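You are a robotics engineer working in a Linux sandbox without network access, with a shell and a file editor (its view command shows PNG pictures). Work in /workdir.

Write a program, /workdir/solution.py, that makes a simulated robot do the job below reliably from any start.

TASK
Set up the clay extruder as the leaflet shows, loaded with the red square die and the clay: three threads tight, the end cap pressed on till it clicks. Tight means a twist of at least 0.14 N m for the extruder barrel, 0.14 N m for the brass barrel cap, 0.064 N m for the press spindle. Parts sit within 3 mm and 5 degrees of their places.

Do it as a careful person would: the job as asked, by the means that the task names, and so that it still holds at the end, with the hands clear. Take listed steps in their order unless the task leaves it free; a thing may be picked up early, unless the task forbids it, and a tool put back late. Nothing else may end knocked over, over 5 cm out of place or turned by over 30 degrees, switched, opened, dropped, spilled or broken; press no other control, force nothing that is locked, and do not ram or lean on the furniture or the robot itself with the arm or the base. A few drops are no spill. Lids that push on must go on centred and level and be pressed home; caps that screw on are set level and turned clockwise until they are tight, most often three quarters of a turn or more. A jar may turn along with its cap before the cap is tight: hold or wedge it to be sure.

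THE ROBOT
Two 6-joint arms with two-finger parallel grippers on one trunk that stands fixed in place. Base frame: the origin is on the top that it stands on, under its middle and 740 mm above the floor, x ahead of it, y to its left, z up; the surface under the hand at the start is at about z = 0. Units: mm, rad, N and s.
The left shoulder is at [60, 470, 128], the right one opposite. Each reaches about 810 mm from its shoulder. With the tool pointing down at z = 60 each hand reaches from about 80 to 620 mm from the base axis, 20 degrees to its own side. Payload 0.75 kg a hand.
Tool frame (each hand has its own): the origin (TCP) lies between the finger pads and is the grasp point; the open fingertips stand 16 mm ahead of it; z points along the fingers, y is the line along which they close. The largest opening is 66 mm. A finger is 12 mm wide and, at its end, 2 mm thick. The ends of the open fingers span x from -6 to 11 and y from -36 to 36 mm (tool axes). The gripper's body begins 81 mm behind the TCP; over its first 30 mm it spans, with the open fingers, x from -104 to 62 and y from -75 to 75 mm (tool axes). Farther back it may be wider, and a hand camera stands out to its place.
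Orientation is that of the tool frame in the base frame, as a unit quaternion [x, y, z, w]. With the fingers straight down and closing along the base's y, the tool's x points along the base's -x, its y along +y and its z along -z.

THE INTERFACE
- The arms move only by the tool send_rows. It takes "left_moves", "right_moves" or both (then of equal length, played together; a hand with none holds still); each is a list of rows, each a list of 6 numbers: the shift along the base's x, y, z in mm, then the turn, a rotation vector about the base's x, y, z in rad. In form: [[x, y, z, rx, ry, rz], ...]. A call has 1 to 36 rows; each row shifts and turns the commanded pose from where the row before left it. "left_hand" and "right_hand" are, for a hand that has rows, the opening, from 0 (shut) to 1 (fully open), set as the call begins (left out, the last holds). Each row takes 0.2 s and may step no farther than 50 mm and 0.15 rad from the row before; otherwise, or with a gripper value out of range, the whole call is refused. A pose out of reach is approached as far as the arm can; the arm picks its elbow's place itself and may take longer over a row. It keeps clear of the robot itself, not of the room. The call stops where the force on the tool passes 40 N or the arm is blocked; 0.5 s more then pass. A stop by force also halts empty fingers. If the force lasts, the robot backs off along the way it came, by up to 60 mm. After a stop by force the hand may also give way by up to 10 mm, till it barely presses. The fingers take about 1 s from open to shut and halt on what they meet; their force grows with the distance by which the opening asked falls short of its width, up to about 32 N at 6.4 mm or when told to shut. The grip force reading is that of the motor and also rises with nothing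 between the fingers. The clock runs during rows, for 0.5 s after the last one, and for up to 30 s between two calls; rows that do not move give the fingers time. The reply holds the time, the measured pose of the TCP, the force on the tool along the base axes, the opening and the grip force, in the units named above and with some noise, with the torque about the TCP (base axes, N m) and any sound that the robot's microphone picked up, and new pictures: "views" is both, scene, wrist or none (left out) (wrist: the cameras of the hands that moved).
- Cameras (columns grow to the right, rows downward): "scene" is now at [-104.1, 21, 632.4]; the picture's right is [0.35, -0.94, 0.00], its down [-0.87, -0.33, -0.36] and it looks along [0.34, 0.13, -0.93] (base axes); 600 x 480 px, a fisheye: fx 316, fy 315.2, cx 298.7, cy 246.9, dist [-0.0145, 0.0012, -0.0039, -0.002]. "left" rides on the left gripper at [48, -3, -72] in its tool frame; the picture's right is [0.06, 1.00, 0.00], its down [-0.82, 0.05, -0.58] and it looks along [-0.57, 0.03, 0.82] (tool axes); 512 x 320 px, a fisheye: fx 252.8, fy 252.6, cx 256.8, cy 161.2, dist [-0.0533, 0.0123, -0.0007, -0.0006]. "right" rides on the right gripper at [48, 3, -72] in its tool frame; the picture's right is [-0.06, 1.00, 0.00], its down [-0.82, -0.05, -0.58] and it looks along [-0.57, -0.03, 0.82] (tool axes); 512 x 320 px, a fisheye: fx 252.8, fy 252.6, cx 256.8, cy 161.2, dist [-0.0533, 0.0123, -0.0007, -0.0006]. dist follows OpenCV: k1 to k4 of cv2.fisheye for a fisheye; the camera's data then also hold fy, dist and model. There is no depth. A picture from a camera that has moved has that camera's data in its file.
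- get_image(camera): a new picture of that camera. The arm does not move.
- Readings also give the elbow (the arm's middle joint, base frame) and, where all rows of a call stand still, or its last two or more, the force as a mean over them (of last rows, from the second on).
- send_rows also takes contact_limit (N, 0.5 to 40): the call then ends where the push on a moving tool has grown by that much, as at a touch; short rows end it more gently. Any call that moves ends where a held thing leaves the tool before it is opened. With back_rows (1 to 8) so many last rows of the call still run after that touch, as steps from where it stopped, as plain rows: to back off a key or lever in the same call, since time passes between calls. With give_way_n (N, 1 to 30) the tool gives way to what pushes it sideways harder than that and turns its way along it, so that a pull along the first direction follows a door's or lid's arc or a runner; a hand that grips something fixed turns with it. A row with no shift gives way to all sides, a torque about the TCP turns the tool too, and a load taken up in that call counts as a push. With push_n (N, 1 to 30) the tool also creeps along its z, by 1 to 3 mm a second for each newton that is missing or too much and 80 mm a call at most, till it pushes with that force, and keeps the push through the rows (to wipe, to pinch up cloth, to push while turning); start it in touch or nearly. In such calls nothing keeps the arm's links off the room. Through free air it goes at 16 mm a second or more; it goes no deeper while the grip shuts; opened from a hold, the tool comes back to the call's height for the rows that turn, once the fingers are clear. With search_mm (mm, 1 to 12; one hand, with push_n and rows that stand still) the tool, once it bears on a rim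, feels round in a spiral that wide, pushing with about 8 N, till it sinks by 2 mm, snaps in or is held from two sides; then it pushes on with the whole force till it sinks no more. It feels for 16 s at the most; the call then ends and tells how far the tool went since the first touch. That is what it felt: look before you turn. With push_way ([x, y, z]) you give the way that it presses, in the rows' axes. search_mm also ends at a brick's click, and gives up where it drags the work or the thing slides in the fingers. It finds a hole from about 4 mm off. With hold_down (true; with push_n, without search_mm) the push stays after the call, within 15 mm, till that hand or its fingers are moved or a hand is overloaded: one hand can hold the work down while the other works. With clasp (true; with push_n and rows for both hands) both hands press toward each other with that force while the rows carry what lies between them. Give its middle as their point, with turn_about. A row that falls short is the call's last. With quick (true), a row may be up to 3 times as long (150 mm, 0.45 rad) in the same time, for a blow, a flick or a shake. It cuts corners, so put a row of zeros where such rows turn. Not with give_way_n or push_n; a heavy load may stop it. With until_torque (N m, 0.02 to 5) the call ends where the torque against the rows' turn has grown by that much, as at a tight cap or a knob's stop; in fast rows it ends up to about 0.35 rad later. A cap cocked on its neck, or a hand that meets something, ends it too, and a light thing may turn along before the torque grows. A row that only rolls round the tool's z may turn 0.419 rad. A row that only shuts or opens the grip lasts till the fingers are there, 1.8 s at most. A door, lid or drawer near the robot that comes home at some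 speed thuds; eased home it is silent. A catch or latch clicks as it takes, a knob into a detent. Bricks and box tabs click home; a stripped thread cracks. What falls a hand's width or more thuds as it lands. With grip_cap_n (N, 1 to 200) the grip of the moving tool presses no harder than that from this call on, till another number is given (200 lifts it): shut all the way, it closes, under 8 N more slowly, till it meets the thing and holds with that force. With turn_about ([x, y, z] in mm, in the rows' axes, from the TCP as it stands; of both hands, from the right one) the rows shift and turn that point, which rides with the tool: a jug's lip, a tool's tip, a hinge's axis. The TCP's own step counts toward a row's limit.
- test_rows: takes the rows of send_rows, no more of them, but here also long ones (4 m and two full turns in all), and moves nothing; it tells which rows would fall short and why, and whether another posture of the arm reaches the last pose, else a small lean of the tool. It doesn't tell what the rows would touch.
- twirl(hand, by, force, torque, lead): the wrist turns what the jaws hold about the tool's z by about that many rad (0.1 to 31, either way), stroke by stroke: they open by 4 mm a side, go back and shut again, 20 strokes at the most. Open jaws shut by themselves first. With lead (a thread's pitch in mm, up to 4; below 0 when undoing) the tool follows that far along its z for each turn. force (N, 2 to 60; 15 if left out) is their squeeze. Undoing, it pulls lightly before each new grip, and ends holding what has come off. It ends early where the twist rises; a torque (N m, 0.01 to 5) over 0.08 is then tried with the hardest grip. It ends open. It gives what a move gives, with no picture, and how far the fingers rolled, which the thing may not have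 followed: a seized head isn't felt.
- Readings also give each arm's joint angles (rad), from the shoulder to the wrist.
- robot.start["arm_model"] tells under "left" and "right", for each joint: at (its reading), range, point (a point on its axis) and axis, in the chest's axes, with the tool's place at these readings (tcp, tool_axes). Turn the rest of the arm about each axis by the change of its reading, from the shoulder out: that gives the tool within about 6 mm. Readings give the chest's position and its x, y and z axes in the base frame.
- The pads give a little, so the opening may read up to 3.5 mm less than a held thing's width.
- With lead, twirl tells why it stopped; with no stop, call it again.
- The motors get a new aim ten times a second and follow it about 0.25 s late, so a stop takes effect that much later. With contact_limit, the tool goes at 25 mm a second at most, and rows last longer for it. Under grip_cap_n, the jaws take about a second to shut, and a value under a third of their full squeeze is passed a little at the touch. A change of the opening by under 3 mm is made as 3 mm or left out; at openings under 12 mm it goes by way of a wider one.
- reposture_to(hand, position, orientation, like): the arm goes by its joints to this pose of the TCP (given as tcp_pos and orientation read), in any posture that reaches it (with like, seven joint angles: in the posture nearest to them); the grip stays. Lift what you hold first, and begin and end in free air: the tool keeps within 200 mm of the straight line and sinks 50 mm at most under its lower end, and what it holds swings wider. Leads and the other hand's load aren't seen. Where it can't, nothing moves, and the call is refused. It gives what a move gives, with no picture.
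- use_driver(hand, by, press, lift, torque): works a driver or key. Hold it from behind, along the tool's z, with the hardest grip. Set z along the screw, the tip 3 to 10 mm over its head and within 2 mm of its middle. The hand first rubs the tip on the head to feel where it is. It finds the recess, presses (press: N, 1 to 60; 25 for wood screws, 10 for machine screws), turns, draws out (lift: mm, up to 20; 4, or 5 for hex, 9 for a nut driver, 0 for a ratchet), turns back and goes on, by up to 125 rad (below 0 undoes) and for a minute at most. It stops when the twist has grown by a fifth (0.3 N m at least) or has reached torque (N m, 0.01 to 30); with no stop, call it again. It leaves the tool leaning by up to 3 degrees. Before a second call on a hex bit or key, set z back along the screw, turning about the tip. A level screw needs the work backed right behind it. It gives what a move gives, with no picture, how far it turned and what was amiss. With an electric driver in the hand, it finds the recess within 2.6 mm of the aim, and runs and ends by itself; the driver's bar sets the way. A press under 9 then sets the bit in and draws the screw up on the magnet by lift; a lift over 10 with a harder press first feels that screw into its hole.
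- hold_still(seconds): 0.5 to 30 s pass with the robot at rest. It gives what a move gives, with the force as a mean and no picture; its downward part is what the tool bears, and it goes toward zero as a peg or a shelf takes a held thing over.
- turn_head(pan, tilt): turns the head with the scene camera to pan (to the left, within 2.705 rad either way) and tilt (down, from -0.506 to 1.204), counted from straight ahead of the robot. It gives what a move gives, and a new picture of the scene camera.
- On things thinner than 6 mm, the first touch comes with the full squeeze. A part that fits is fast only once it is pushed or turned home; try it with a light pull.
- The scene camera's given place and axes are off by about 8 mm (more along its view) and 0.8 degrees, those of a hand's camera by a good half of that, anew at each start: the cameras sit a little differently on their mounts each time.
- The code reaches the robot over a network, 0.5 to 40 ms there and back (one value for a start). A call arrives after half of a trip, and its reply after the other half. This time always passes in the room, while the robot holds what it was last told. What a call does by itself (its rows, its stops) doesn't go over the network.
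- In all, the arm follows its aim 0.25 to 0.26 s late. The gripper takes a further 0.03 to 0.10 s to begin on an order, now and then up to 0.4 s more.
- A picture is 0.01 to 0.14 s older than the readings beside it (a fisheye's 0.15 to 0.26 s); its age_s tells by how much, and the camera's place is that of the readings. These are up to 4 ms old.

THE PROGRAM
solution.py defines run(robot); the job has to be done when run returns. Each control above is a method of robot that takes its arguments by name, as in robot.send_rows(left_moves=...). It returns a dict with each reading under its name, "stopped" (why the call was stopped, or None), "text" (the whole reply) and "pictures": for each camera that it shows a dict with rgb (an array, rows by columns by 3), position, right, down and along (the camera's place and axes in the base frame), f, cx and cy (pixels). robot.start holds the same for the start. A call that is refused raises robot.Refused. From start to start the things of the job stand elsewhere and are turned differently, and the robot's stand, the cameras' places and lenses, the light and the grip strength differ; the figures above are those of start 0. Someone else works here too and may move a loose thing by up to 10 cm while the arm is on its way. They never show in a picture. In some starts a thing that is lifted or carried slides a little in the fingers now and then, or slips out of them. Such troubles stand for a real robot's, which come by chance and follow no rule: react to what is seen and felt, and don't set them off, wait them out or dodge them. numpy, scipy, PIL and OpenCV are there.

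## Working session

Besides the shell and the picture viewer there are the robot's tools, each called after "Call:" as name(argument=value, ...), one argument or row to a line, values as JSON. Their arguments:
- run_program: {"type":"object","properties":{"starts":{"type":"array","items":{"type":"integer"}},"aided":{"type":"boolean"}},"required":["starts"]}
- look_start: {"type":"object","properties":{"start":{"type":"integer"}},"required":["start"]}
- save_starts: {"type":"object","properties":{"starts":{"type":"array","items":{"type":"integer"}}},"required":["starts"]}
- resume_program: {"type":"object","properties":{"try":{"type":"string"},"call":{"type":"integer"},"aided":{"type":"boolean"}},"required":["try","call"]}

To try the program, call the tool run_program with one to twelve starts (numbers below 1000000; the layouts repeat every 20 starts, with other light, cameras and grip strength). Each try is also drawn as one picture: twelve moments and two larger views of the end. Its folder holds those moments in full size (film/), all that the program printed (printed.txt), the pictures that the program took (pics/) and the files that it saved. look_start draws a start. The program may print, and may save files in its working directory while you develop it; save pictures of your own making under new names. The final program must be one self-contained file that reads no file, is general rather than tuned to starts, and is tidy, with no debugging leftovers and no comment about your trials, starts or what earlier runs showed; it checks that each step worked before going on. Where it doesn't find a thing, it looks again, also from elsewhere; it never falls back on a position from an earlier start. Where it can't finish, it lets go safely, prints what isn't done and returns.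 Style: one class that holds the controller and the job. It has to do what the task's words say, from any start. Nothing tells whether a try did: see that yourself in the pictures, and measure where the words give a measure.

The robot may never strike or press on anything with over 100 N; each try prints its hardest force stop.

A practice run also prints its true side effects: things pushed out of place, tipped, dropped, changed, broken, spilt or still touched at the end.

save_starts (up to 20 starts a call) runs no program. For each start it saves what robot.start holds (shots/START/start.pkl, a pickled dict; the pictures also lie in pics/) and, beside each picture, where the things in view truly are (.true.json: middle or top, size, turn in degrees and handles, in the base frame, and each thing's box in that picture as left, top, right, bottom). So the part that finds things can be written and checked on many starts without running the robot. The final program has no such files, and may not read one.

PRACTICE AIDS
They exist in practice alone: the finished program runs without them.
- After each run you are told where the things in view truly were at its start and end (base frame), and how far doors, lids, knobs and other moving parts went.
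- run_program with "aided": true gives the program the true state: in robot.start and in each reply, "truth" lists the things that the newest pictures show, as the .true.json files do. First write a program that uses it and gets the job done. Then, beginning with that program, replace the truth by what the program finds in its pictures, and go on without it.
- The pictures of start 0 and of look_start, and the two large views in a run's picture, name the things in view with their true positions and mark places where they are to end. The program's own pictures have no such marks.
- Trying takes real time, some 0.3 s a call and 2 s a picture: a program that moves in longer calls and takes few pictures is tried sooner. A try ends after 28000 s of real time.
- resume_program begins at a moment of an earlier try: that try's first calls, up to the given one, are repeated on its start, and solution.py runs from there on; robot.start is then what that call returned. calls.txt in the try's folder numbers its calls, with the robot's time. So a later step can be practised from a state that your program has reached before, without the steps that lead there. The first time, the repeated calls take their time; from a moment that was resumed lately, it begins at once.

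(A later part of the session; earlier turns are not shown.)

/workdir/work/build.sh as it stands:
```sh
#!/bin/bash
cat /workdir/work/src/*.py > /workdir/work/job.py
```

Call:
run_program(
  starts=[221,222,224,226,228,229,231,233],
  aided=true,
)

```text
start 221: the program ran to its end; ended at 1320 s after 623 calls; force stops 0; side effects: none; picture: runs/042_start221/film.png
truly, at the start (base frame, mm): catch tray middle [144.0, 117.0, 9.0], turned 73.0 degrees; square die middle [208.0, -134.0, 9.0], turned -69.0 degrees; terracotta clay roll middle [415.0, 202.0, 25.0], turned -61.0 degrees; piston middle [442.0, 137.0, 16.0], turned 45.0 degrees; hand wheel middle [484.0, -289.0, 7.0], turned 161.0 degrees; extruder barrel middle [341.0, 272.0, 44.0], turned 76.0 degrees; brass barrel cap middle [147.0, -333.0, 18.0], turned 125.0 degrees; press spindle middle [445.0, -102.0, 51.0], turned -84.0 degrees; end cap middle [126.0, -131.0, 8.0], turned -121.0 degrees; round die middle [250.0, 180.0, 9.0], turned -90.0 degrees; spindle block middle [445.0, -102.0, 16.0], turned -84.0 degrees; leaflet middle [626.0, 91.0, 133.0], turned -91.0 degrees; triangle die middle [250.0, 320.0, 9.0], turned -90.0 degrees
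truly, at the end (base frame, mm): catch tray middle [320.0, -21.0, 17.0], turned 90.0 degrees; square die middle [351.0, -20.0, 69.0], turned -89.0 degrees; terracotta clay roll middle [107.0, -50.0, 25.0], turned 68.0 degrees; piston middle [106.0, 49.0, 16.0], turned -20.0 degrees; hand wheel middle [105.0, 148.0, 7.0], turned 105.0 degrees; extruder barrel middle [112.0, 256.0, 44.0], turned 145.0 degrees; brass barrel cap middle [364.0, -218.0, 18.0], turned 15.0 degrees; press spindle middle [446.0, -97.0, 51.0], turned -5.0 degrees; end cap middle [208.0, 108.0, 8.0], turned -121.0 degrees; triangle die middle [250.0, 320.0, 9.0], turned -90.0 degrees; round die middle [225.0, 193.0, 9.0], turned -93.0 degrees; spindle block middle [447.0, -98.0, 16.0], turned -76.0 degrees

start 222: the program ran to its end; ended at 1186 s after 590 calls; force stops 0; side effects: none; picture: runs/042_start222/film.png
truly, at the start (base frame, mm): catch tray middle [206.0, -172.0, 9.0], turned -8.0 degrees; square die middle [271.0, 28.0, 9.0], turned 152.0 degrees; terracotta clay roll middle [454.0, 225.0, 25.0], turned 162.0 degrees; piston middle [68.0, -163.0, 16.0], turned -148.0 degrees; hand wheel middle [336.0, -472.0, 7.0], turned 95.0 degrees; extruder barrel middle [322.0, 112.0, 44.0], turned -39.0 degrees; brass barrel cap middle [343.0, -271.0, 18.0], turned 112.0 degrees; press spindle middle [308.0, -177.0, 51.0], turned -67.0 degrees; end cap middle [482.0, -386.0, 8.0], turned -137.0 degrees; spindle block middle [308.0, -177.0, 16.0], turned -67.0 degrees; triangle die middle [250.0, 270.0, 9.0], turned -90.0 degrees; celadon glaze jar middle [710.0, 430.0, 43.0], turned -110.0 degrees
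truly, at the end (base frame, mm): catch tray middle [321.0, -69.0, 17.0], turned -90.0 degrees; square die middle [350.0, -69.0, 69.0], turned 90.0 degrees; terracotta clay roll middle [106.0, 10.0, 25.0], turned 153.0 degrees; piston middle [126.0, -163.0, 16.0], turned 169.0 degrees; hand wheel middle [185.0, 73.0, 7.0], turned 105.0 degrees; extruder barrel middle [425.0, -236.0, 44.0], turned 90.0 degrees; brass barrel cap middle [172.0, -74.0, 18.0], turned -157.0 degrees; press spindle middle [307.0, -178.0, 51.0], turned -114.0 degrees; end cap middle [144.0, 130.0, 8.0], turned 61.0 degrees; triangle die middle [250.0, 270.0, 9.0], turned -90.0 degrees; spindle block middle [308.0, -177.0, 16.0], turned -67.0 degrees; round die middle [250.0, 130.0, 9.0], turned -90.0 degrees

start 224: the program ran to its end; ended at 2026 s after 744 calls; force stops 0; side effects: ex spindle is still touched; picture: runs/042_start224/film.png
truly, at the start (base frame, mm): catch tray middle [285.0, 173.0, 9.0], turned 17.0 degrees; square die middle [377.0, 194.0, 9.0], turned -54.0 degrees; terracotta clay roll middle [459.0, 300.0, 25.0], turned 59.0 degrees; piston middle [407.0, 96.0, 16.0], turned 14.0 degrees; hand wheel middle [350.0, -329.0, 7.0], turned -8.0 degrees; extruder barrel middle [43.0, 106.0, 44.0], turned 166.0 degrees; brass barrel cap middle [134.0, -65.0, 18.0], turned 89.0 degrees; press spindle middle [250.0, -147.0, 51.0], turned -109.0 degrees; end cap middle [114.0, -291.0, 8.0], turned 61.0 degrees; spindle block middle [250.0, -147.0, 16.0], turned -109.0 degrees; round die middle [200.0, 180.0, 9.0], turned -90.0 degrees; leaflet middle [608.0, 5.0, 133.0], turned -88.0 degrees; triangle die middle [200.0, 320.0, 9.0], turned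 -90.0 degrees
truly, at the end (base frame, mm): catch tray middle [269.0, -21.0, 17.0], turned 92.0 degrees; square die middle [299.0, -20.0, 69.0], turned -93.0 degrees; terracotta clay roll middle [119.0, 81.0, 25.0], turned -99.0 degrees; piston middle [407.0, 96.0, 16.0], turned 14.0 degrees; hand wheel middle [350.0, -329.0, 7.0], turned -8.0 degrees; extruder barrel middle [342.0, 248.0, 44.0], turned -148.0 degrees; brass barrel cap middle [120.0, 241.0, 18.0], turned 104.0 degrees; press spindle middle [316.0, -393.0, 217.0], turned 107.0 degrees; end cap middle [121.0, -53.0, 8.0], turned -119.0 degrees; triangle die middle [200.0, 320.0, 9.0], turned -90.0 degrees; spindle block middle [248.0, -155.0, 16.0], turned -104.0 degrees; round die middle [200.0, 180.0, 9.0], turned -90.0 degrees; celadon glaze jar middle [660.0, 480.0, 43.0], turned -110.0 degrees

start 226: the program ran to its end; ended at 1537 s after 693 calls; force stops 0; side effects: none; picture: runs/042_start226/film.png
truly, at the start (base frame, mm): catch tray middle [339.0, 213.0, 9.0], turned 167.0 degrees; square die middle [193.0, 384.0, 9.0], turned 63.0 degrees; terracotta clay roll middle [237.0, 296.0, 25.0], turned -158.0 degrees; piston middle [95.0, -214.0, 16.0], turned -163.0 degrees; hand wheel middle [198.0, -371.0, 7.0], turned 172.0 degrees; extruder barrel middle [400.0, 18.0, 44.0], turned -86.0 degrees; brass barrel cap middle [235.0, 105.0, 18.0], turned -162.0 degrees; press spindle middle [237.0, -160.0, 51.0], turned -93.0 degrees; end cap middle [230.0, -243.0, 8.0], turned -150.0 degrees; spindle block middle [237.0, -160.0, 16.0], turned -93.0 degrees; leaflet middle [554.0, 16.0, 133.0], turned -92.0 degrees; round die middle [150.0, 180.0, 9.0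], turned -90.0 degrees; triangle die middle [150.0, 320.0, 9.0], turned -90.0 degrees
truly, at the end (base frame, mm): catch tray middle [453.0, -397.0, 9.0], turned -90.0 degrees; square die middle [396.0, 47.0, 9.0], turned -56.0 degrees; terracotta clay roll middle [125.0, -156.0, 25.0], turned 42.0 degrees; piston middle [58.0, 30.0, 13.0], turned 15.0 degrees; hand wheel middle [395.0, -82.0, 7.0], turned -15.0 degrees; extruder barrel middle [454.0, 321.0, 44.0], turned 87.0 degrees; brass barrel cap middle [395.0, -260.0, 18.0], turned 149.0 degrees; press spindle middle [237.0, -160.0, 51.0], turned 161.0 degrees; end cap middle [131.0, 105.0, 8.0], turned 0.0 degrees; triangle die middle [150.0, 320.0, 9.0], turned -90.0 degrees; spindle block middle [237.0, -160.0, 16.0], turned -93.0 degrees; round die middle [150.0, 180.0, 9.0], turned -90.0 degrees; celadon glaze jar middle [610.0, 480.0, 43.0], turned -110.0 degrees

start 228: the program ran to its end; ended at 2105 s after 889 calls; force stops 0; side effects: none; picture: runs/042_start228/film.png
truly, at the start (base frame, mm): catch tray middle [271.0, 225.0, 9.0], turned -16.0 degrees; square die middle [112.0, 350.0, 9.0], turned -125.0 degrees; terracotta clay roll middle [34.0, 114.0, 25.0], turned -25.0 degrees; piston middle [107.0, 203.0, 16.0], turned -167.0 degrees; hand wheel middle [117.0, -265.0, 7.0], turned 73.0 degrees; extruder barrel middle [308.0, 449.0, 44.0], turned -176.0 degrees; brass barrel cap middle [347.0, -136.0, 18.0], turned 127.0 degrees; press spindle middle [231.0, -104.0, 51.0], turned -90.0 degrees; end cap middle [51.0, -104.0, 8.0], turned -13.0 degrees; leaflet middle [526.0, 95.0, 133.0], turned -86.0 degrees; spindle block middle [231.0, -104.0,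 16.0], turned -90.0 degrees; round die middle [150.0, 280.0, 9.0], turned -90.0 degrees
truly, at the end (base frame, mm): catch tray middle [288.0, 261.0, 9.0], turned 46.0 degrees; square die middle [166.0, 201.0, 9.0], turned -134.0 degrees; terracotta clay roll middle [128.0, -59.0, 25.0], turned -67.0 degrees; piston middle [360.0, -312.0, 16.0], turned -2.0 degrees; hand wheel middle [387.0, 3.0, 7.0], turned -30.0 degrees; extruder barrel middle [367.0, 373.0, 44.0], turned -113.0 degrees; brass barrel cap middle [352.0, 63.0, 23.0], turned 88.0 degrees; press spindle middle [233.0, -105.0, 51.0], turned 21.0 degrees; end cap middle [328.0, -35.0, 8.0], turned 13.0 degrees; triangle die middle [150.0, 420.0, 9.0], turned -90.0 degrees; round die middle [150.0, 280.0, 9.0], turned -90.0 degrees; spindle block middle [232.0, -105.0, 16.0], turned -90.0 degrees; celadon glaze jar middle [610.0, 580.0, 43.0], turned -110.0 degrees; leaflet middle [526.0, 95.0, 133.0], turned -86.0 degrees

start 229: the program ran to its end; ended at 1201 s after 611 calls; force stops 0; side effects: none; picture: runs/042_start229/film.png
truly, at the start (base frame, mm): catch tray middle [359.0, 196.0, 9.0], turned -113.0 degrees; square die middle [255.0, 424.0, 9.0], turned 168.0 degrees; terracotta clay roll middle [114.0, 295.0, 25.0], turned 95.0 degrees; piston middle [136.0, 184.0, 16.0], turned 70.0 degrees; hand wheel middle [335.0, -240.0, 7.0], turned 127.0 degrees; extruder barrel middle [405.0, -74.0, 44.0], turned 157.0 degrees; brass barrel cap middle [112.0, 46.0, 18.0], turned 95.0 degrees; press spindle middle [237.0, -155.0, 51.0], turned -110.0 degrees; end cap middle [232.0, -228.0, 8.0], turned -55.0 degrees; spindle block middle [237.0, -155.0, 16.0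], turned -110.0 degrees; leaflet middle [577.0, -66.0, 133.0], turned -93.0 degrees; round die middle [200.0, 230.0, 9.0], turned -90.0 degrees; triangle die middle [200.0, 370.0, 9.0], turned -90.0 degrees
truly, at the end (base frame, mm): catch tray middle [270.0, 29.0, 17.0], turned -90.0 degrees; square die middle [300.0, 31.0, 69.0], turned -179.0 degrees; terracotta clay roll middle [144.0, -100.0, 25.0], turned 95.0 degrees; piston middle [352.0, 227.0, 16.0], turned 104.0 degrees; hand wheel middle [342.0, -206.0, 7.0], turned 179.0 degrees; extruder barrel middle [123.0, -4.0, 44.0], turned 82.0 degrees; brass barrel cap middle [423.0, 326.0, 18.0], turned 120.0 degrees; press spindle middle [230.0, -153.0, 51.0], turned -55.0 degrees; end cap middle [446.0, 151.0, 8.0], turned 170.0 degrees; triangle die middle [200.0, 370.0, 9.0], turned -90.0 degrees; round die middle [200.0, 230.0, 9.0], turned -90.0 degrees; spindle block middle [230.0, -153.0, 16.0], turned -113.0 degrees; celadon glaze jar middle [660.0, 530.0, 43.0], turned -110.0 degrees

start 231: the program ran to its end; ended at 2297 s after 1078 calls; force stops 0; side effects: none; picture: runs/042_start231/film.png
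truly, at the start (base frame, mm): catch tray middle [353.0, 241.0, 9.0], turned 28.0 degrees; square die middle [-24.0, 240.0, 9.0], turned 99.0 degrees; terracotta clay roll middle [246.0, 207.0, 25.0], turned 28.0 degrees; piston middle [104.0, -8.0, 16.0], turned -1.0 degrees; hand wheel middle [253.0, -281.0, 7.0], turned 177.0 degrees; extruder barrel middle [363.0, 75.0, 44.0], turned 175.0 degrees; brass barrel cap middle [97.0, -231.0, 18.0], turned -121.0 degrees; press spindle middle [302.0, -98.0, 51.0], turned -102.0 degrees; end cap middle [278.0, -12.0, 8.0], turned 173.0 degrees; spindle block middle [302.0, -98.0, 16.0], turned -102.0 degrees; leaflet middle [530.0, 61.0, 133.0], turned -88.0 degrees; round die middle [150.0, 280.0, 9.0], turned -90.0 degrees; triangle die middle [150.0, 420.0, 9.0], turned -90.0 degrees
truly, at the end (base frame, mm): catch tray middle [300.0, 338.0, 9.0], turned -120.0 degrees; square die middle [-113.0, 274.0, 9.0], turned 102.0 degrees; terracotta clay roll middle [266.0, 235.0, 25.0], turned 56.0 degrees; piston middle [126.0, -41.0, 16.0], turned -47.0 degrees; hand wheel middle [446.0, -262.0, 7.0], turned 165.0 degrees; extruder barrel middle [447.0, 390.0, 44.0], turned -179.0 degrees; brass barrel cap middle [124.0, -140.0, 18.0], turned -30.0 degrees; press spindle middle [302.0, -98.0, 51.0], turned 77.0 degrees; end cap middle [184.0, -63.0, 8.0], turned 120.0 degrees; triangle die middle [150.0, 420.0, 9.0], turned -90.0 degrees; round die middle [150.0, 280.0, 9.0], turned -90.0 degrees; spindle block middle [302.0, -98.0, 16.0], turned -102.0 degrees; celadon glaze jar middle [610.0, 580.0, 43.0], turned -110.0 degrees; leaflet middle [530.0, 61.0, 133.0], turned -88.0 degrees

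start 233: the program ran to its end; ended at 1347 s after 657 calls; force stops 0; side effects: none; picture: runs/042_start233/film.png
truly, at the start (base frame, mm): catch tray middle [201.0, 178.0, 9.0], turned -71.0 degrees; square die middle [338.0, 277.0, 9.0], turned -174.0 degrees; terracotta clay roll middle [404.0, 461.0, 25.0], turned -6.0 degrees; piston middle [110.0, 263.0, 16.0], turned -22.0 degrees; hand wheel middle [238.0, -273.0, 7.0], turned 18.0 degrees; extruder barrel middle [301.0, 371.0, 44.0], turned 155.0 degrees; brass barrel cap middle [107.0, -174.0, 18.0], turned 24.0 degrees; press spindle middle [345.0, -30.0, 51.0], turned -114.0 degrees; end cap middle [285.0, -104.0, 8.0], turned -154.0 degrees; spindle block middle [345.0, -30.0, 16.0], turned -114.0 degrees; round die middle [200.0, 280.0, 9.0], turned -90.0 degrees; leaflet middle [566.0, 76.0, 133.0], turned -87.0 degrees; triangle die middle [200.0, 420.0, 9.0], turned -90.0 degrees
truly, at the end (base frame, mm): catch tray middle [270.0, 80.0, 17.0], turned 90.0 degrees; square die middle [300.0, 80.0, 69.0], turned 180.0 degrees; terracotta clay roll middle [122.0, -128.0, 25.0], turned -166.0 degrees; piston middle [120.0, 189.0, 16.0], turned 66.0 degrees; hand wheel middle [243.0, -107.0, 7.0], turned -75.0 degrees; extruder barrel middle [353.0, 232.0, 44.0], turned 25.0 degrees; brass barrel cap middle [120.0, 31.0, 18.0], turned 117.0 degrees; press spindle middle [340.0, -29.0, 51.0], turned -158.0 degrees; end cap middle [159.0, -47.0, 8.0], turned -1.0 degrees; triangle die middle [200.0, 420.0, 9.0], turned -90.0 degrees; round die middle [200.0, 280.0, 9.0], turned -90.0 degrees; leaflet middle [566.0, 76.0, 133.0], turned -87.0 degrees; spindle block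 middle [341.0, -29.0, 16.0], turned -113.0 degrees
```

```bash
cd /workdir/work && ls && cat sd sb sm && ls /workdir | head -80
```

```text
V.pkl
V2.pkl
V3.pkl
__pycache__
a.png
b.png
ba.py
ba2.py
bestfit.py
build.sh
cam.py
col.py
core.py
dev.py
devsol.sh
drops.py
dropsol.sh
e1.py
e10.py
e11.py
e12.py
e13.py
e14.py
e15.py
e2.py
e3.py
e4.py
e5.py
e6.py
e7.py
e8.py
e9.py
ed.py
final.sh
final_v1.py
final_v2.py
fing.py
fing2.py
fr.py
job.py
job_old2.py
kin.py
kin2.py
lag.py
lf.py
lg
lib0.py
m.py
m2.py
m3.py
m4.py
mkset.py
mont.py
mounts.pkl
off.py
perchsol.sh
r0.txt
r1.txt
refine.py
s0.txt
s1.txt
s2.txt
s3.txt
sag.py
sb
sc0.png
sc1.png
sc2.png
sc3.png
sc4.png
sd
selfc.py
set.pkl
show.sh
sm
src
src_old1
src_old2
src_old3
src_old4
src_old5
src_old6
src_old7
src_old8
st_first.py
st_grip.py
st_lower.py
stand.py
t1.py
t1.txt
t2.py
t2.txt
t_bar.py
t_col.py
t_det.py
t_fit.py
t_fit2.py
t_fp.py
t_fp2.py
t_lie.py
t_one.py
t_perch.py
t_plan.py
t_rec.py
t_ref.py
t_right.py
t_survey.py
t_travel.py
t_wall.py
t_x.py
tight.py
top.py
truth.json
tune2.py
tune3.py
#!/bin/bash
# sd run start... : compact drop-test log
r=$1; shift
for s in "$@"; do echo == $s; grep -E "SETBACK|DROP|UPSET|EXAM|RESULT|Trace|Error" /workdir/runs/${r}_start$s/log.txt | sed -E 's/array//g; s/; the commanded pose[^<]*/ /; s/([0-9])\.[0-9]*/\1/g; s/, \[[-0-9, ]+\]\)/)/; s/[][(),]/ /g; s/ +/ /g; s/ <.*//; s/SETBACK //; s/the (left|right) arm was stopped: stopped in row [0-9]+ //' | awk '$2=="DROP"{cur=$3} /on purpose/{next} $2=="UPSET"&&$3!=cur{next} {k=$0; sub(/^ *[0-9]+ /,"",k); if(!(k in seen)) print; seen[k]=1}' | cut -c1-100; done
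#!/bin/bash
# sb run : setbacks per start
for d in /workdir/runs/$1_start*; do echo == ${d##*start}; grep -E "SETBACK|Trace" $d/log.txt | sed -E 's/; the commanded pose[^<]*/ /; s/advance advance/adv/; s/take take/take/; s/ +/ /g; s/SETBACK //; s/the (left|right) arm was stopped: stopped in row [0-9]+ //' | cut -c1-140 | awk '{k=$0; sub(/^\[[0-9]+\] /,"",k); if(k!=p) print; else n++; p=k} END{if(n) print "(+"n" repeats)"}' | head -${N:-6}; done
#!/bin/bash
# sm run start... : short summary of logs
r=$1; shift
for s in "$@"; do echo == $s; grep -E "${P:-SETBACK|INSPECT|TOOK|SLID|LOWER|TIGHT|STOP|SOUND|Trace|NOTE}" /workdir/runs/${r}_start$s/log.txt | sed -E 's/ F\[[^]]*\] T\[[^]]*\]//; s/ stand \[.*//; s/; the commanded pose.*//; s/advance advance/adv/; s/ +/ /g' | cut -c1-${W:-170}; done
pics
runs
shots
solution.py
start0
work
```

```bash
cd /workdir/work && wc -l src/*.py && cat src/90_job.py
```

```text
   102 src/00_geometry.py
   137 src/10_shapes.py
   205 src/20_things.py
   228 src/30_vision.py
   122 src/40_arm.py
   287 src/50_motion.py
   299 src/60_seeing.py
   287 src/70_handling.py
   194 src/80_fitting.py
   134 src/90_job.py
  1995 total
    # -------- the job

    def free_hand(self, arm, keep):
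        """After a setback: leaves a part that is in, opens an empty hand, and keeps a held part or sets it aside."""
        name = arm.held
        self.relax(arm)
        if name is not None:
            at, seat = self.held_at(arm), resting(name)
            if name in self.wound or (self.is_down(arm, seat) and not STEPS[name].pitch):
                return self.let_go(arm, standing(*seat[:2, 3], at[2, 3], yaw_of(at)))
            if self.opening(arm) > arm.width - 6:
                self.withdraw(arm)
                return None if keep else self.set_aside(arm)
            self.upset.add(name)
            self.moved.discard(name)
            self.dropped = True
            if norm(at[:2, 3]) < 60:
                self.suppose_on_extruder(name, yaw_of(at))
            elif name == 'spindle':
                self.spindle_in_block = True
        arm.held = None
        self.set_fingers(arm, self.opening(arm) + 10)

    def withdraw(self, arm):
        """Takes a held part back out of the extruder."""
        at, entry = self.held_at(arm), entering(arm.held)
        if norm(at[:2, 3]) < 100 and at[2, 3] < entry[2, 3] + 5 * (arm.held == 'tray'):
            self.glide(arm, self.line(arm, self.stand @ pose((entry - at)[:3, 3]) @ at @ inv(arm.grip), 4))

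    def take_stock(self, keep):
        """Frees the hands and finds out how everything stands."""
        for arm in self.arms:
            self.free_hand(arm, keep)
        if any(arm.held for arm in self.arms):
            return
        for arm in self.arms:
            self.park(arm)
        self.survey()
        for arm in self.arms:
            if not arm.calibrated:
                self.calibrate(arm)
        self.search()
        for name in [name for name in ORDER if self.mounted(name)]:
            self.inspect(self.nearest_arm(), name)

    def nearest_arm(self):
        return min(self.arms, key=lambda arm: norm(arm.shoulder - self.stand[:3, 3]))

    def in_the_way(self, name):
        """A part to set aside first: one in the tray's lane, or this one if no hand can fit it from where it is."""
        if name == 'tray':
            for other in ORDER:
                if other in self.places and other not in ('tray', 'spindle'):
                    if room([(TRAY_LANE, self.stand)], self.places[other][:3, 3] + UP) < breadth(other):
                        return other
        limit = 100 if name in self.moved or name not in self.loose() else 5 if upright(self.places[name]) else 8
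        return name if self.plan(name, self.arms).cost >= limit else None

    def deliver(self, arm):
        """Fits the held part, or sets it aside if the hand cannot fit it as it holds it."""
        yaw = None if arm.held in self.upset else self.bring(arm)
        if yaw is None:
            self.set_aside(arm)
        else:
            self.install(arm, yaw)

    def advance(self, name):
        """Does what comes next for a part."""
        arm = next((arm for arm in self.arms if arm.held == name), None)
        if arm is not None:
            self.deliver(arm)
        elif name not in self.places:
            self.suppose_on_extruder(name)
            self.inspect(self.nearest_arm(), name)
        elif self.mounted(name):
            arm = self.take(name, False)
            self.install(arm, self.nearest_yaw(name, yaw_of(self.held_at(arm))))
        else:
            if name in self.upset and name in self.loose():
                self.identify(name)
            other = self.in_the_way(name)
            arm = self.pick(other or name, not other)
            if other:
                self.set_aside(arm)
                self.moved.add(other)
            else:
                self.deliver(arm)

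    def fit_part(self, name):
        """Tells whether the part got fitted. After each setback stock is taken anew."""
        for attempt in range(14):
            try:
                if not self.informed:
                    self.take_stock(keep=attempt % 3 != 2 and name in [arm.held for arm in self.arms])
                    self.informed = True
                if name not in self.fitted:
                    self.advance(name)
            except self.setbacks as setback:
                self.setback(setback)
                self.informed = False
            if name in self.fitted:
                return True
        return False

    def tidy(self):
        """Puts back the other dies if a falling part has pushed them away."""
        self.take_stock(keep=False)
        for name in BYSTANDERS:
            if name in self.places and 35 < norm((self.places[name] - self.first_places[name])[:2, 3]) < 250:
                self.set_aside(self.pick(name, False))

    def persist(self, action):
        for _ in range(3):
            try:
                return action()
            except self.setbacks as setback:
                self.setback(setback)

    def setback(self, setback):
        print(f'Setback: {setback}.')

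    def run(self):
        done = all(self.fit_part(name) for name in ORDER)
        if self.dropped:
            self.persist(self.tidy)
        for arm in self.arms:
            self.persist(lambda: self.free_hand(arm, keep=False))
            self.persist(lambda: self.park(arm))
        print('The extruder is set up.' if done else
              'Not done: ' + ', '.join(name for name in ORDER if name not in self.fitted) + '.')


def run(robot):
    ExtruderJob(robot).run()
```

```bash
cd /workdir/work && ./sd 042 224 226 228 231; grep -h RESULT /workdir/runs/042_start*/log.txt | cut -c1-200; cat perchsol.sh; sed -n '/class Perch/,$p' dev.py
```

```text
== 224
 179 the die is not where it was
 190 EXAM die 363 -51 26 89 170 truth 301 -21 69 -91 0 
 205 EXAM die 332 -38 47 97 -49 truth 301 -21 69 -91 0 
 205 the die cannot be gripped where it stands
 216 EXAM die 358 -46 31 87 -134 truth 301 -21 69 -91 0 
 231 EXAM die 364 -49 25 91 32 truth 301 -21 69 -91 0 
 246 EXAM die 327 -41 47 93 -83 truth 301 -21 69 -91 0 
 257 EXAM die 382 -35 18 90 89 truth 301 -21 69 -91 0 
 272 EXAM die 333 -22 47 93 48 truth 301 -21 69 -91 0 
 283 EXAM die 322 -41 46 93 -109 truth 301 -21 69 -91 0 
 294 EXAM die 336 -31 47 96 -10 truth 301 -21 69 -91 0 
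 325 EXAM die 335 -22 46 89 47 truth 301 -21 69 -91 0 
 336 EXAM die 334 -40 45 95 -54 truth 301 -21 69 -91 0 
 361 DROP end cap at 238 -72 59 
 370 UPSET end cap 249 -82 10 90 -110 truth 244 -76 16 -64 0 
 372 EXAM end cap 242 -79 16 176 -165 truth 244 -76 16 -64 0 
 401 EXAM end cap 327 155 7 180 -45 truth 327 157 8 139 180 
 429 EXAM end cap 123 -177 10 90 -90 truth 123 -175 10 179 90 
 454 RESULT end cap True 121 -53 8 -119 0 
 476 DROP barrel at 207 15 69 
 485 UPSET barrel 119 77 25 93 -93 truth 118 65 26 173 93 
 487 EXAM barrel 117 62 25 93 85 truth 118 65 26 173 93 
 511 RESULT barrel True 342 248 44 -148 0 
 529 DROP clay at 174 -12 21 
 538 UPSET clay 173 -8 25 0 0 truth 172 -7 25 -84 0 
 541 EXAM clay 172 -10 26 1 0 truth 172 -7 25 -84 0 
 570 RESULT clay True 119 81 25 -99 0 
 588 DROP spindle at 285 -76 47 
 597 UPSET spindle 266 -116 10 84 173 truth 266 -113 10 -96 83 
 599 EXAM spindle 266 -116 10 84 172 truth 266 -113 10 -96 83 
 599 the spindle cannot be gripped where it stands
 606 UPSET spindle 240 -111 44 0 0 truth 266 -113 10 -96 83 
 608 EXAM spindle 263 -121 19 81 180 truth 266 -113 10 -96 83 
 617 UPSET spindle 253 -113 44 0 0 truth 266 -113 10 -96 83 
 619 EXAM spindle 266 -115 10 84 173 truth 266 -113 10 -96 83 
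 642 there is no free place for the spindle
 645 the right arm cannot reach along its way
 657 RESULT spindle None 258 -109 47 -95 83 
 684 RESULT piston None 407 96 16 14 0 
 711 RESULT cap None 120 241 18 104 0 
 738 RESULT wheel None 350 -329 7 -8 0 
== 226
 55 DROP barrel at 173 50 29 
 64 UPSET barrel 173 50 44 0 0 truth 183 58 49 29 14 
 66 EXAM barrel 162 39 33 95 0 truth 183 58 49 29 14 
 70 the barrel is not where it was
 79 UPSET barrel 177 60 44 0 0 truth 182 59 49 27 13 
 81 EXAM barrel 170 63 52 9 0 truth 182 59 49 27 13 
 109 RESULT barrel True 454 321 44 87 0 
 125 DROP piston at 114 24 37 
 134 UPSET piston 570 471 16 0 0 truth 58 30 13 16 120 
 136 EXAM piston 585 493 18 90 -76 truth 58 30 13 16 120 
 136 the piston cannot be gripped where it stands
 143 UPSET piston 570 473 16 0 0 truth 58 30 13 16 119 
 147 EXAM piston 583 471 13 120 -50 truth 58 30 13 16 119 
 154 UPSET piston 570 473 16 0 0 truth 58 30 13 15 119 
 156 EXAM piston 585 493 18 90 -76 truth 58 30 13 15 119 
 174 EXAM piston 585 485 18 90 -28 truth 58 30 13 15 119 
 183 EXAM piston 585 500 13 120 71 truth 58 30 13 15 119 
 192 EXAM piston 586 485 18 90 -29 truth 58 30 13 15 119 
 201 EXAM piston 595 468 18 90 27 truth 58 30 13 15 119 
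 201 RESULT piston None 58 30 13 15 119 
 228 DROP die at 137 44 59 
 237 UPSET die 146 87 9 0 0 truth 159 90 9 -113 0 
 246 the die is not where it seemed to be
 253 UPSET die 92 129 9 0 0 truth 105 130 9 -112 0 
 255 EXAM die 92 129 9 0 -2 truth 105 130 9 -112 0 
 281 RESULT die True 393 41 9 -75 0 
 297 DROP cap at 160 23 64 
 310 UPSET cap None truth 114 40 22 179 9 
 318 EXAM cap 102 38 21 9 0 truth 114 40 22 179 9 
 345 RESULT cap True 395 -260 18 149 0 
 370 DROP tray at 123 -21 28 
 379 UPSET tray 123 -25 9 0 -41 truth 130 -23 17 48 7 
 382 EXAM tray 116 -25 17 6 -42 truth 130 -23 17 48 7 
 408 RESULT tray True 453 -397 9 -90 0 
 428 DROP spindle at 155 -53 60 
 437 UPSET spindle 160 -56 44 0 0 truth 167 -53 53 179 0 
 439 EXAM spindle 156 -54 51 1 7 truth 167 -53 53 179 0 
 476 RESULT spindle True 237 -160 51 161 0 
 494 DROP clay at 315 -7 40 
 503 UPSET clay 347 -10 17 90 -7 truth 360 -9 18 86 90 
 506 EXAM clay 348 -10 17 90 -4 truth 360 -9 18 86 90 
 536 RESULT clay True 125 -156 25 42 0 
 562 DROP wheel at 286 0 64 
 571 UPSET wheel 410 5 7 0 2 truth 416 8 16 3 160 
 573 EXAM wheel 401 9 16 5 1 truth 416 8 16 3 160 
 605 RESULT wheel True 395 -82 7 -15 180 
 624 DROP end cap at 286 21 31 
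 633 UPSET end cap 298 10 10 90 50 truth 303 12 18 51 90 
 635 EXAM end cap 293 12 22 89 -37 truth 303 12 18 51 90 
 665 EXAM end cap 200 240 9 90 -87 truth 212 241 10 0 90 
 688 RESULT end cap True 131 105 8 0 0 
== 228
 55 DROP clay at 136 129 22 
 64 UPSET clay 98 134 17 90 -3 truth 102 134 18 90 90 
 66 EXAM clay 95 132 17 90 -1 truth 102 134 18 90 90 
 90 RESULT clay True 128 -55 25 -69 180 
 106 DROP end cap at 139 2 26 
 115 UPSET end cap 140 4 7 0 0 truth 147 4 8 28 0 
 118 EXAM end cap 140 2 7 0 0 truth 147 4 8 28 0 
 143 RESULT end cap True 328 -35 8 13 0 
 160 DROP cap at 293 43 64 
 169 UPSET cap 397 57 23 121 88 truth 405 59 24 -178 130 
 178 EXAM cap 406 66 23 121 107 truth 405 59 24 -178 130 
 183 the cap is not where it was
 190 UPSET cap 397 58 23 121 88 truth 405 59 24 -178 130 
 197 EXAM cap 409 42 23 121 161 truth 405 59 24 -178 130 
 211 EXAM cap 407 59 23 121 -168 truth 405 59 24 -178 130 
 232 EXAM cap 396 53 23 121 -147 truth 405 59 24 -178 130 
 252 EXAM cap 390 54 23 121 121 truth 405 59 24 -178 130 
 271 EXAM cap 398 48 23 121 -146 truth 405 59 24 -178 130 
 291 EXAM cap 389 53 23 121 122 truth 405 59 24 -178 130 
 310 EXAM cap 392 40 23 121 -77 truth 405 59 24 -178 130 
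 314 RESULT cap None 405 59 24 -178 130 
 339 DROP barrel at 131 5 31 
 348 UPSET barrel 72 -27 25 93 -143 truth 88 -38 26 86 93 
 350 EXAM barrel 82 -37 25 93 -139 truth 88 -38 26 86 93 
 379 the barrel cannot be gripped where it stands
 389 EXAM barrel 82 -38 25 94 -140 truth 88 -38 26 86 93 
 418 EXAM barrel 80 -41 27 94 -143 truth 88 -38 26 86 93 
 476 EXAM barrel 75 -45 29 93 41 truth 88 -38 26 86 93 
 522 EXAM barrel 334 401 26 93 -15 truth 340 404 26 -136 93 
 548 RESULT barrel True 367 373 44 -113 0 
 568 DROP spindle at 215 138 39 
 578 UPSET spindle 197 224 10 84 142 truth 201 225 10 -109 83 
 582 EXAM spindle 198 223 10 84 145 truth 201 225 10 -109 83 
 616 RESULT spindle True 233 -105 51 21 0 
 633 DROP piston at 172 6 39 
 642 UPSET piston 163 -32 13 120 -95 truth 171 -32 13 -92 120 
 644 EXAM piston 163 -34 13 123 -101 truth 171 -32 13 -92 120 
 673 EXAM piston 346 -142 13 121 -101 truth 354 -138 13 -52 120 
 699 RESULT piston True 360 -312 16 -2 0 
 718 DROP die at 141 24 60 
 727 UPSET die 139 -24 9 0 0 truth 147 -24 9 -145 0 
 730 EXAM die 139 -25 9 0 1 truth 147 -24 9 -145 0 
 739 the die is not where it was
 746 UPSET die 222 -50 9 0 0 truth 231 -48 9 -146 0 
 748 EXAM die 224 -50 9 0 0 truth 231 -48 9 -146 0 
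 773 RESULT die True 167 201 9 -134 0 
 788 DROP tray at 186 150 58 
 797 UPSET tray 163 163 9 0 -60 truth 163 164 25 32 6 
 799 EXAM tray 157 163 25 7 -58 truth 163 164 25 32 6 
 827 RESULT tray True 288 261 9 46 0 
 844 DROP wheel at 310 19 52 
 853 UPSET wheel 319 16 7 0 3 truth 322 20 14 -40 14 
 855 EXAM wheel 315 16 13 13 6 truth 322 20 14 -40 14 
 884 RESULT wheel True 387 3 7 -30 0 
== 231
 66 DROP end cap at 128 157 62 
 79 UPSET end cap 108 248 10 90 109 truth 112 246 10 -168 90 
 81 EXAM end cap 107 250 10 90 -80 truth 112 246 10 -168 90 
 105 RESULT end cap True 184 -63 8 120 0 
 113 the die is not where it was
 124 UPSET end cap 180 -60 7 0 0 truth 184 -63 8 120 0 
 157 KeyError 'die'
 168 UPSET end cap 181 -59 7 0 0 truth 184 -63 8 120 0 
 212 UPSET end cap 180 -59 7 0 0 truth 184 -63 8 120 0 
 256 UPSET end cap 179 -60 10 90 -110 truth 184 -63 8 120 0 
 344 UPSET end cap 179 -61 10 90 -110 truth 184 -63 8 120 0 
 432 UPSET end cap 181 -60 7 0 0 truth 184 -63 8 120 0 
 465 RESULT die None -113 274 9 102 0 
 488 DROP cap at 149 2 64 
 497 UPSET cap 155 10 18 0 0 truth 155 7 24 -25 13 
 499 EXAM cap 150 9 23 13 0 truth 155 7 24 -25 13 
 518 right hand : the held thing left the tool
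 526 UPSET cap 136 -105 18 0 0 truth 139 -108 18 -32 0 
 529 EXAM cap 133 -106 18 0 0 truth 139 -108 18 -32 0 
 560 RESULT cap True 124 -140 18 -30 0 
 580 DROP tray at 281 150 71 
 589 UPSET tray 317 181 9 0 82 truth 300 164 39 149 29 
 591 EXAM tray 295 165 40 10 56 truth 300 164 39 149 29 
 606 the fingers did not close on the tray
 616 EXAM tray 296 163 37 14 63 truth 300 164 39 149 29 
 620 the tray is not where it was
 629 EXAM tray 297 165 40 12 63 truth 300 164 39 149 29 
 656 RESULT tray True 300 338 9 -120 0 
 676 DROP spindle at 291 29 46 
 685 UPSET spindle 331 21 10 84 175 truth 330 23 13 -95 96 
 687 EXAM spindle 327 24 9 94 -5 truth 330 23 13 -95 96 
 719 EXAM spindle 439 -355 10 84 -138 truth 446 -358 10 133 83 
 753 RESULT spindle True 302 -98 51 77 0 
 771 DROP wheel at 185 20 58 
 780 UPSET wheel 200 18 7 0 7 truth 200 15 14 149 15 
 782 EXAM wheel 194 17 14 16 14 truth 200 15 14 149 15 
 817 RESULT wheel True 446 -262 7 165 0 
 836 DROP barrel at 137 29 28 
 845 UPSET barrel -33 326 25 93 3 truth -28 323 26 -74 93 
 850 EXAM barrel -34 334 25 93 19 truth -28 323 26 -74 93 
 870 the barrel cannot be gripped where it stands
 878 UPSET barrel -22 328 25 93 -164 truth -28 323 26 -74 93 
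 883 EXAM barrel -31 337 26 93 -153 truth -28 323 26 -74 93 
 888 the barrel is not where it was
 899 EXAM barrel -31 325 25 93 17 truth -28 323 26 -74 93 
 932 EXAM barrel 442 401 26 93 -91 truth 446 397 26 179 93 
 958 RESULT barrel True 447 390 44 -179 0 
 976 DROP piston at 255 0 17 
 985 UPSET piston 256 3 16 0 0 truth 260 0 16 -46 0 
 987 EXAM piston 255 2 16 0 0 truth 260 0 16 -46 0 
 1017 RESULT piston True 126 -41 16 -47 0 
 1037 DROP clay at 148 128 43 
 1046 UPSET clay 157 120 17 90 -172 truth 147 114 35 8 11 
 1048 EXAM clay 142 118 34 11 0 truth 147 114 35 8 11 
 1073 RESULT clay True 266 235 25 56 0 
[228] RESULT cap True ([364.0, -218.0, 18.0], 15.0, 0, [0.0, 36.0])
[286] RESULT piston True ([106.0, 49.0, 16.0], -20.0, 0, [0.0, 32.0])
[353] RESULT clay True ([107.0, -50.0, 25.0], 68.0, 0, [0.0, 50.0])
[411] RESULT wheel True ([105.0, 148.0, 7.0], 105.0, 0, [0.0, 14.0])
[467] RESULT barrel True ([112.0, 256.0, 44.0], 145.0, 0, [0.0, 88.0])
[518] RESULT end cap True ([208.0, 108.0, 8.0], -121.0, 0, [0.0, 15.0])
[618] RESULT spindle True ([446.0, -97.0, 51.0], -5.0, 0, [6.0, 95.0])
[181] RESULT clay True ([112.0, 11.0, 25.0], 154.0, 0, [0.0, 50.0])
[269] RESULT end cap True ([144.0, 130.0, 8.0], 61.0, 0, [0.0, 15.0])
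[333] RESULT cap True ([172.0, -72.0, 18.0], -158.0, 0, [0.0, 36.0])
[396] RESULT spindle True ([307.0, -178.0, 51.0], -114.0, 0, [6.0, 95.0])
[480] RESULT barrel True ([425.0, -236.0, 44.0], 90.0, 0, [0.0, 88.0])
[531] RESULT wheel True ([185.0, 73.0, 7.0], 105.0, 0, [0.0, 14.0])
[585] RESULT piston True ([126.0, -163.0, 16.0], 169.0, 0, [0.0, 32.0])
[454] RESULT end cap True ([121.0, -53.0, 8.0], -119.0, 0, [0.0, 15.0])
[511] RESULT barrel True ([342.0, 248.0, 44.0], -148.0, 0, [0.0, 88.0])
[570] RESULT clay True ([119.0, 81.0, 25.0], -99.0, 0, [0.0, 50.0])
[657] RESULT spindle None ([258.0, -109.0, 47.0], -95.0, 83, [28.0, 66.0])
[684] RESULT piston None ([407.0, 96.0, 16.0], 14.0, 0, [0.0, 32.0])
[711] RESULT cap None ([120.0, 241.0, 18.0], 104.0, 0, [0.0, 36.0])
[738] RESULT wheel None ([350.0, -329.0, 7.0], -8.0, 0, [0.0, 14.0])
[109] RESULT barrel True ([454.0, 321.0, 44.0], 87.0, 0, [0.0, 88.0])
[201] RESULT piston None ([58.0, 30.0, 13.0], 15.0, 119, [-17.0, 43.0])
[281] RESULT die True ([393.0, 41.0, 9.0], -75.0, 0, [0.0, 18.0])
[345] RESULT cap True ([395.0, -260.0, 18.0], 149.0, 0, [0.0, 36.0])
[408] RESULT tray True ([453.0, -397.0, 9.0], -90.0, 0, [0.0, 18.0])
[476] RESULT spindle True ([237.0, -160.0, 51.0], 161.0, 0, [6.0, 95.0])
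[536] RESULT clay True ([125.0, -156.0, 25.0], 42.0, 0, [0.0, 50.0])
[605] RESULT wheel True ([395.0, -82.0, 7.0], -15.0, 180, [0.0, 14.0])
[688] RESULT end cap True ([131.0, 105.0, 8.0], 0.0, 0, [0.0, 15.0])
[90] RESULT clay True ([128.0, -55.0, 25.0], -69.0, 180, [0.0, 50.0])
[143] RESULT end cap True ([328.0, -35.0, 8.0], 13.0, 0, [0.0, 15.0])
[314] RESULT cap None ([405.0, 59.0, 24.0], -178.0, 130, [-17.0, 65.0])
[548] RESULT barrel True ([367.0, 373.0, 44.0], -113.0, 0, [0.0, 88.0])
[616] RESULT spindle True ([233.0, -105.0, 51.0], 21.0, 0, [6.0, 95.0])
[699] RESULT piston True ([360.0, -312.0, 16.0], -2.0, 0, [0.0, 32.0])
[773] RESULT die True ([167.0, 201.0, 9.0], -134.0, 0, [0.0, 18.0])
[827] RESULT tray True ([288.0, 261.0, 9.0], 46.0, 0, [0.0, 18.0])
[884] RESULT wheel True ([387.0, 3.0, 7.0], -30.0, 0, [0.0, 14.0])
[205] RESULT piston True ([347.0, 210.0, 16.0], 111.0, 0, [0.0, 32.0])
[259] RESULT clay True ([144.0, -100.0, 25.0], 95.0, 180, [0.0, 50.0])
[316] RESULT barrel True ([124.0, -4.0, 44.0], 82.0, 0, [0.0, 88.0])
[370] RESULT wheel True ([342.0, -206.0, 7.0], -180.0, 0, [0.0, 14.0])
[471] RESULT cap True ([423.0, 326.0, 18.0], 120.0, 0, [0.0, 36.0])
[550] RESULT spindle True ([230.0, -153.0, 51.0], -55.0, 0, [6.0, 95.0])
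[606] RESULT end cap True ([446.0, 151.0, 8.0], 170.0, 0, [0.0, 15.0])
[105] RESULT end cap True ([184.0, -63.0, 8.0], 120.0, 0, [0.0, 15.0])
[465] RESULT die None ([-113.0, 274.0, 9.0], 102.0, 0, [0.0, 18.0])
[560] RESULT cap True ([124.0, -140.0, 18.0], -30.0, 0, [0.0, 36.0])
[656] RESULT tray True ([300.0, 338.0, 9.0], -120.0, 0, [0.0, 18.0])
[753] RESULT spindle True ([302.0, -98.0, 51.0], 77.0, 0, [6.0, 95.0])
[817] RESULT wheel True ([446.0, -262.0, 7.0], 165.0, 0, [0.0, 14.0])
[958] RESULT barrel True ([447.0, 390.0, 44.0], -179.0, 0, [0.0, 88.0])
[1017] RESULT piston True ([126.0, -41.0, 16.0], -47.0, 0, [0.0, 32.0])
[1073] RESULT clay True ([266.0, 235.0, 25.0], 56.0, 0, [0.0, 50.0])
[260] RESULT spindle True ([340.0, -29.0, 51.0], -158.0, 0, [6.0, 95.0])
[343] RESULT end cap True ([159.0, -47.0, 8.0], -1.0, 0, [0.0, 15.0])
[399] RESULT cap True ([120.0, 31.0, 18.0], 117.0, 0, [0.0, 36.0])
[457] RESULT piston True ([120.0, 189.0, 16.0], 66.0, 0, [0.0, 32.0])
[512] RESULT barrel True ([353.0, 232.0, 44.0], 25.0, 0, [0.0, 88.0])
[598] RESULT clay True ([122.0, -128.0, 25.0], -166.0, 0, [0.0, 50.0])
[652] RESULT wheel True ([243.0, -107.0, 7.0], -75.0, 0, [0.0, 14.0])
#!/bin/bash
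cd /workdir/work; ./build.sh; cat > /workdir/solution.py <<F
import sys; sys.path.insert(0,'/workdir/work')
from dev import *
SAVE[0]=False; DUMP[0]=True
def run(robot):
    guard(lambda: Perch(Proxy(robot)).go($1))
F
class Perch(Drop):
    """dev test: lets each part go just over the plate's edge, the plate or the block, then runs the recovery"""
    def toss(s,name):
        arm=s.pick(name,False); s.check_grip(arm); s.upset.add(name); s.moved.discard(name); rng=s.rng
        for _ in range(300):
            u=rng.uniform()
            if u<.2 and not s.spindle_in_block: p=s.places['block'][:3,3]+np.r_[rng.normal(0,14,2),32]
            else:
                p=np.r_[rng.uniform(-130,80),rng.uniform(-82,82),8]
                if abs(p[1])<30 and -95<p[0]<45: continue
                p=apply(s.stand,p)
            w=standing(*p[:2],p[2]+rng.uniform(6,70),rng.uniform(0,TURN))@pose(turn=about(1,rng.uniform(0,.5)))
            q=s.postures(arm,w@inv(arm.grip))
            if awkwardness(q)<3 and s.clearance(arm,q,66,s.obstacles(arm),s.load(arm))[0]>4: break
        s.travel(arm,q); log('DROP',name,'at',(s.tool(arm)@arm.grip)[:3,3])
        s.set_fingers(arm,66); s.reply=s.robot.hold_still(seconds=2); arm.held=None; s.dropped=True; s.informed=False
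    def run1(s,name):
        tossed=False
        for attempt in range(9):
            try:
                if not s.informed:
                    s.take_stock(keep=attempt%3!=2 and name in [a.held for a in s.arms]); s.informed=True
                arm=next((a for a in s.arms if a.held==name),None)
                if arm: s.set_aside(arm)
                elif not tossed: s.toss(name); tossed=True; continue
                else:
                    s.mark(f'{P.n}'); log('ADVANCE',name,'t',s.reply['t'])
                    if name in s.upset: s.identify(name)
                    w=s.places[name]; direct=not upright(w) and s.in_the_way(name) is None
                    arm=s.pick(name,direct); s.check_grip(arm); s.set_aside(arm)
                    if not direct: s.moved.add(name)
                if tossed and upright(s.places[name]): return True
            except s.setbacks as e:
                s.setback(e); s.informed=False
    def go(s,names,first=()):
        s.rng=np.random.default_rng(int(abs(s.reply['left_tcp_pos'][0]*1000)))
        if first and s.rng.uniform()<.5: first=()
        for name in first: s.fit_part(name)
        for name in s.rng.permutation([n for n in names if n not in first]).tolist():
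            ok=s.run1(name); log('RESULT',name,ok,s.tr(name))
            if not ok: s.fitted.setdefault(name,standing(z=-500)); s.places.pop(name,None); s.upset.discard(name)
        for arm in s.arms:
            s.persist(lambda: s.free_hand(arm,keep=False)); s.persist(lambda: s.park(arm))
```

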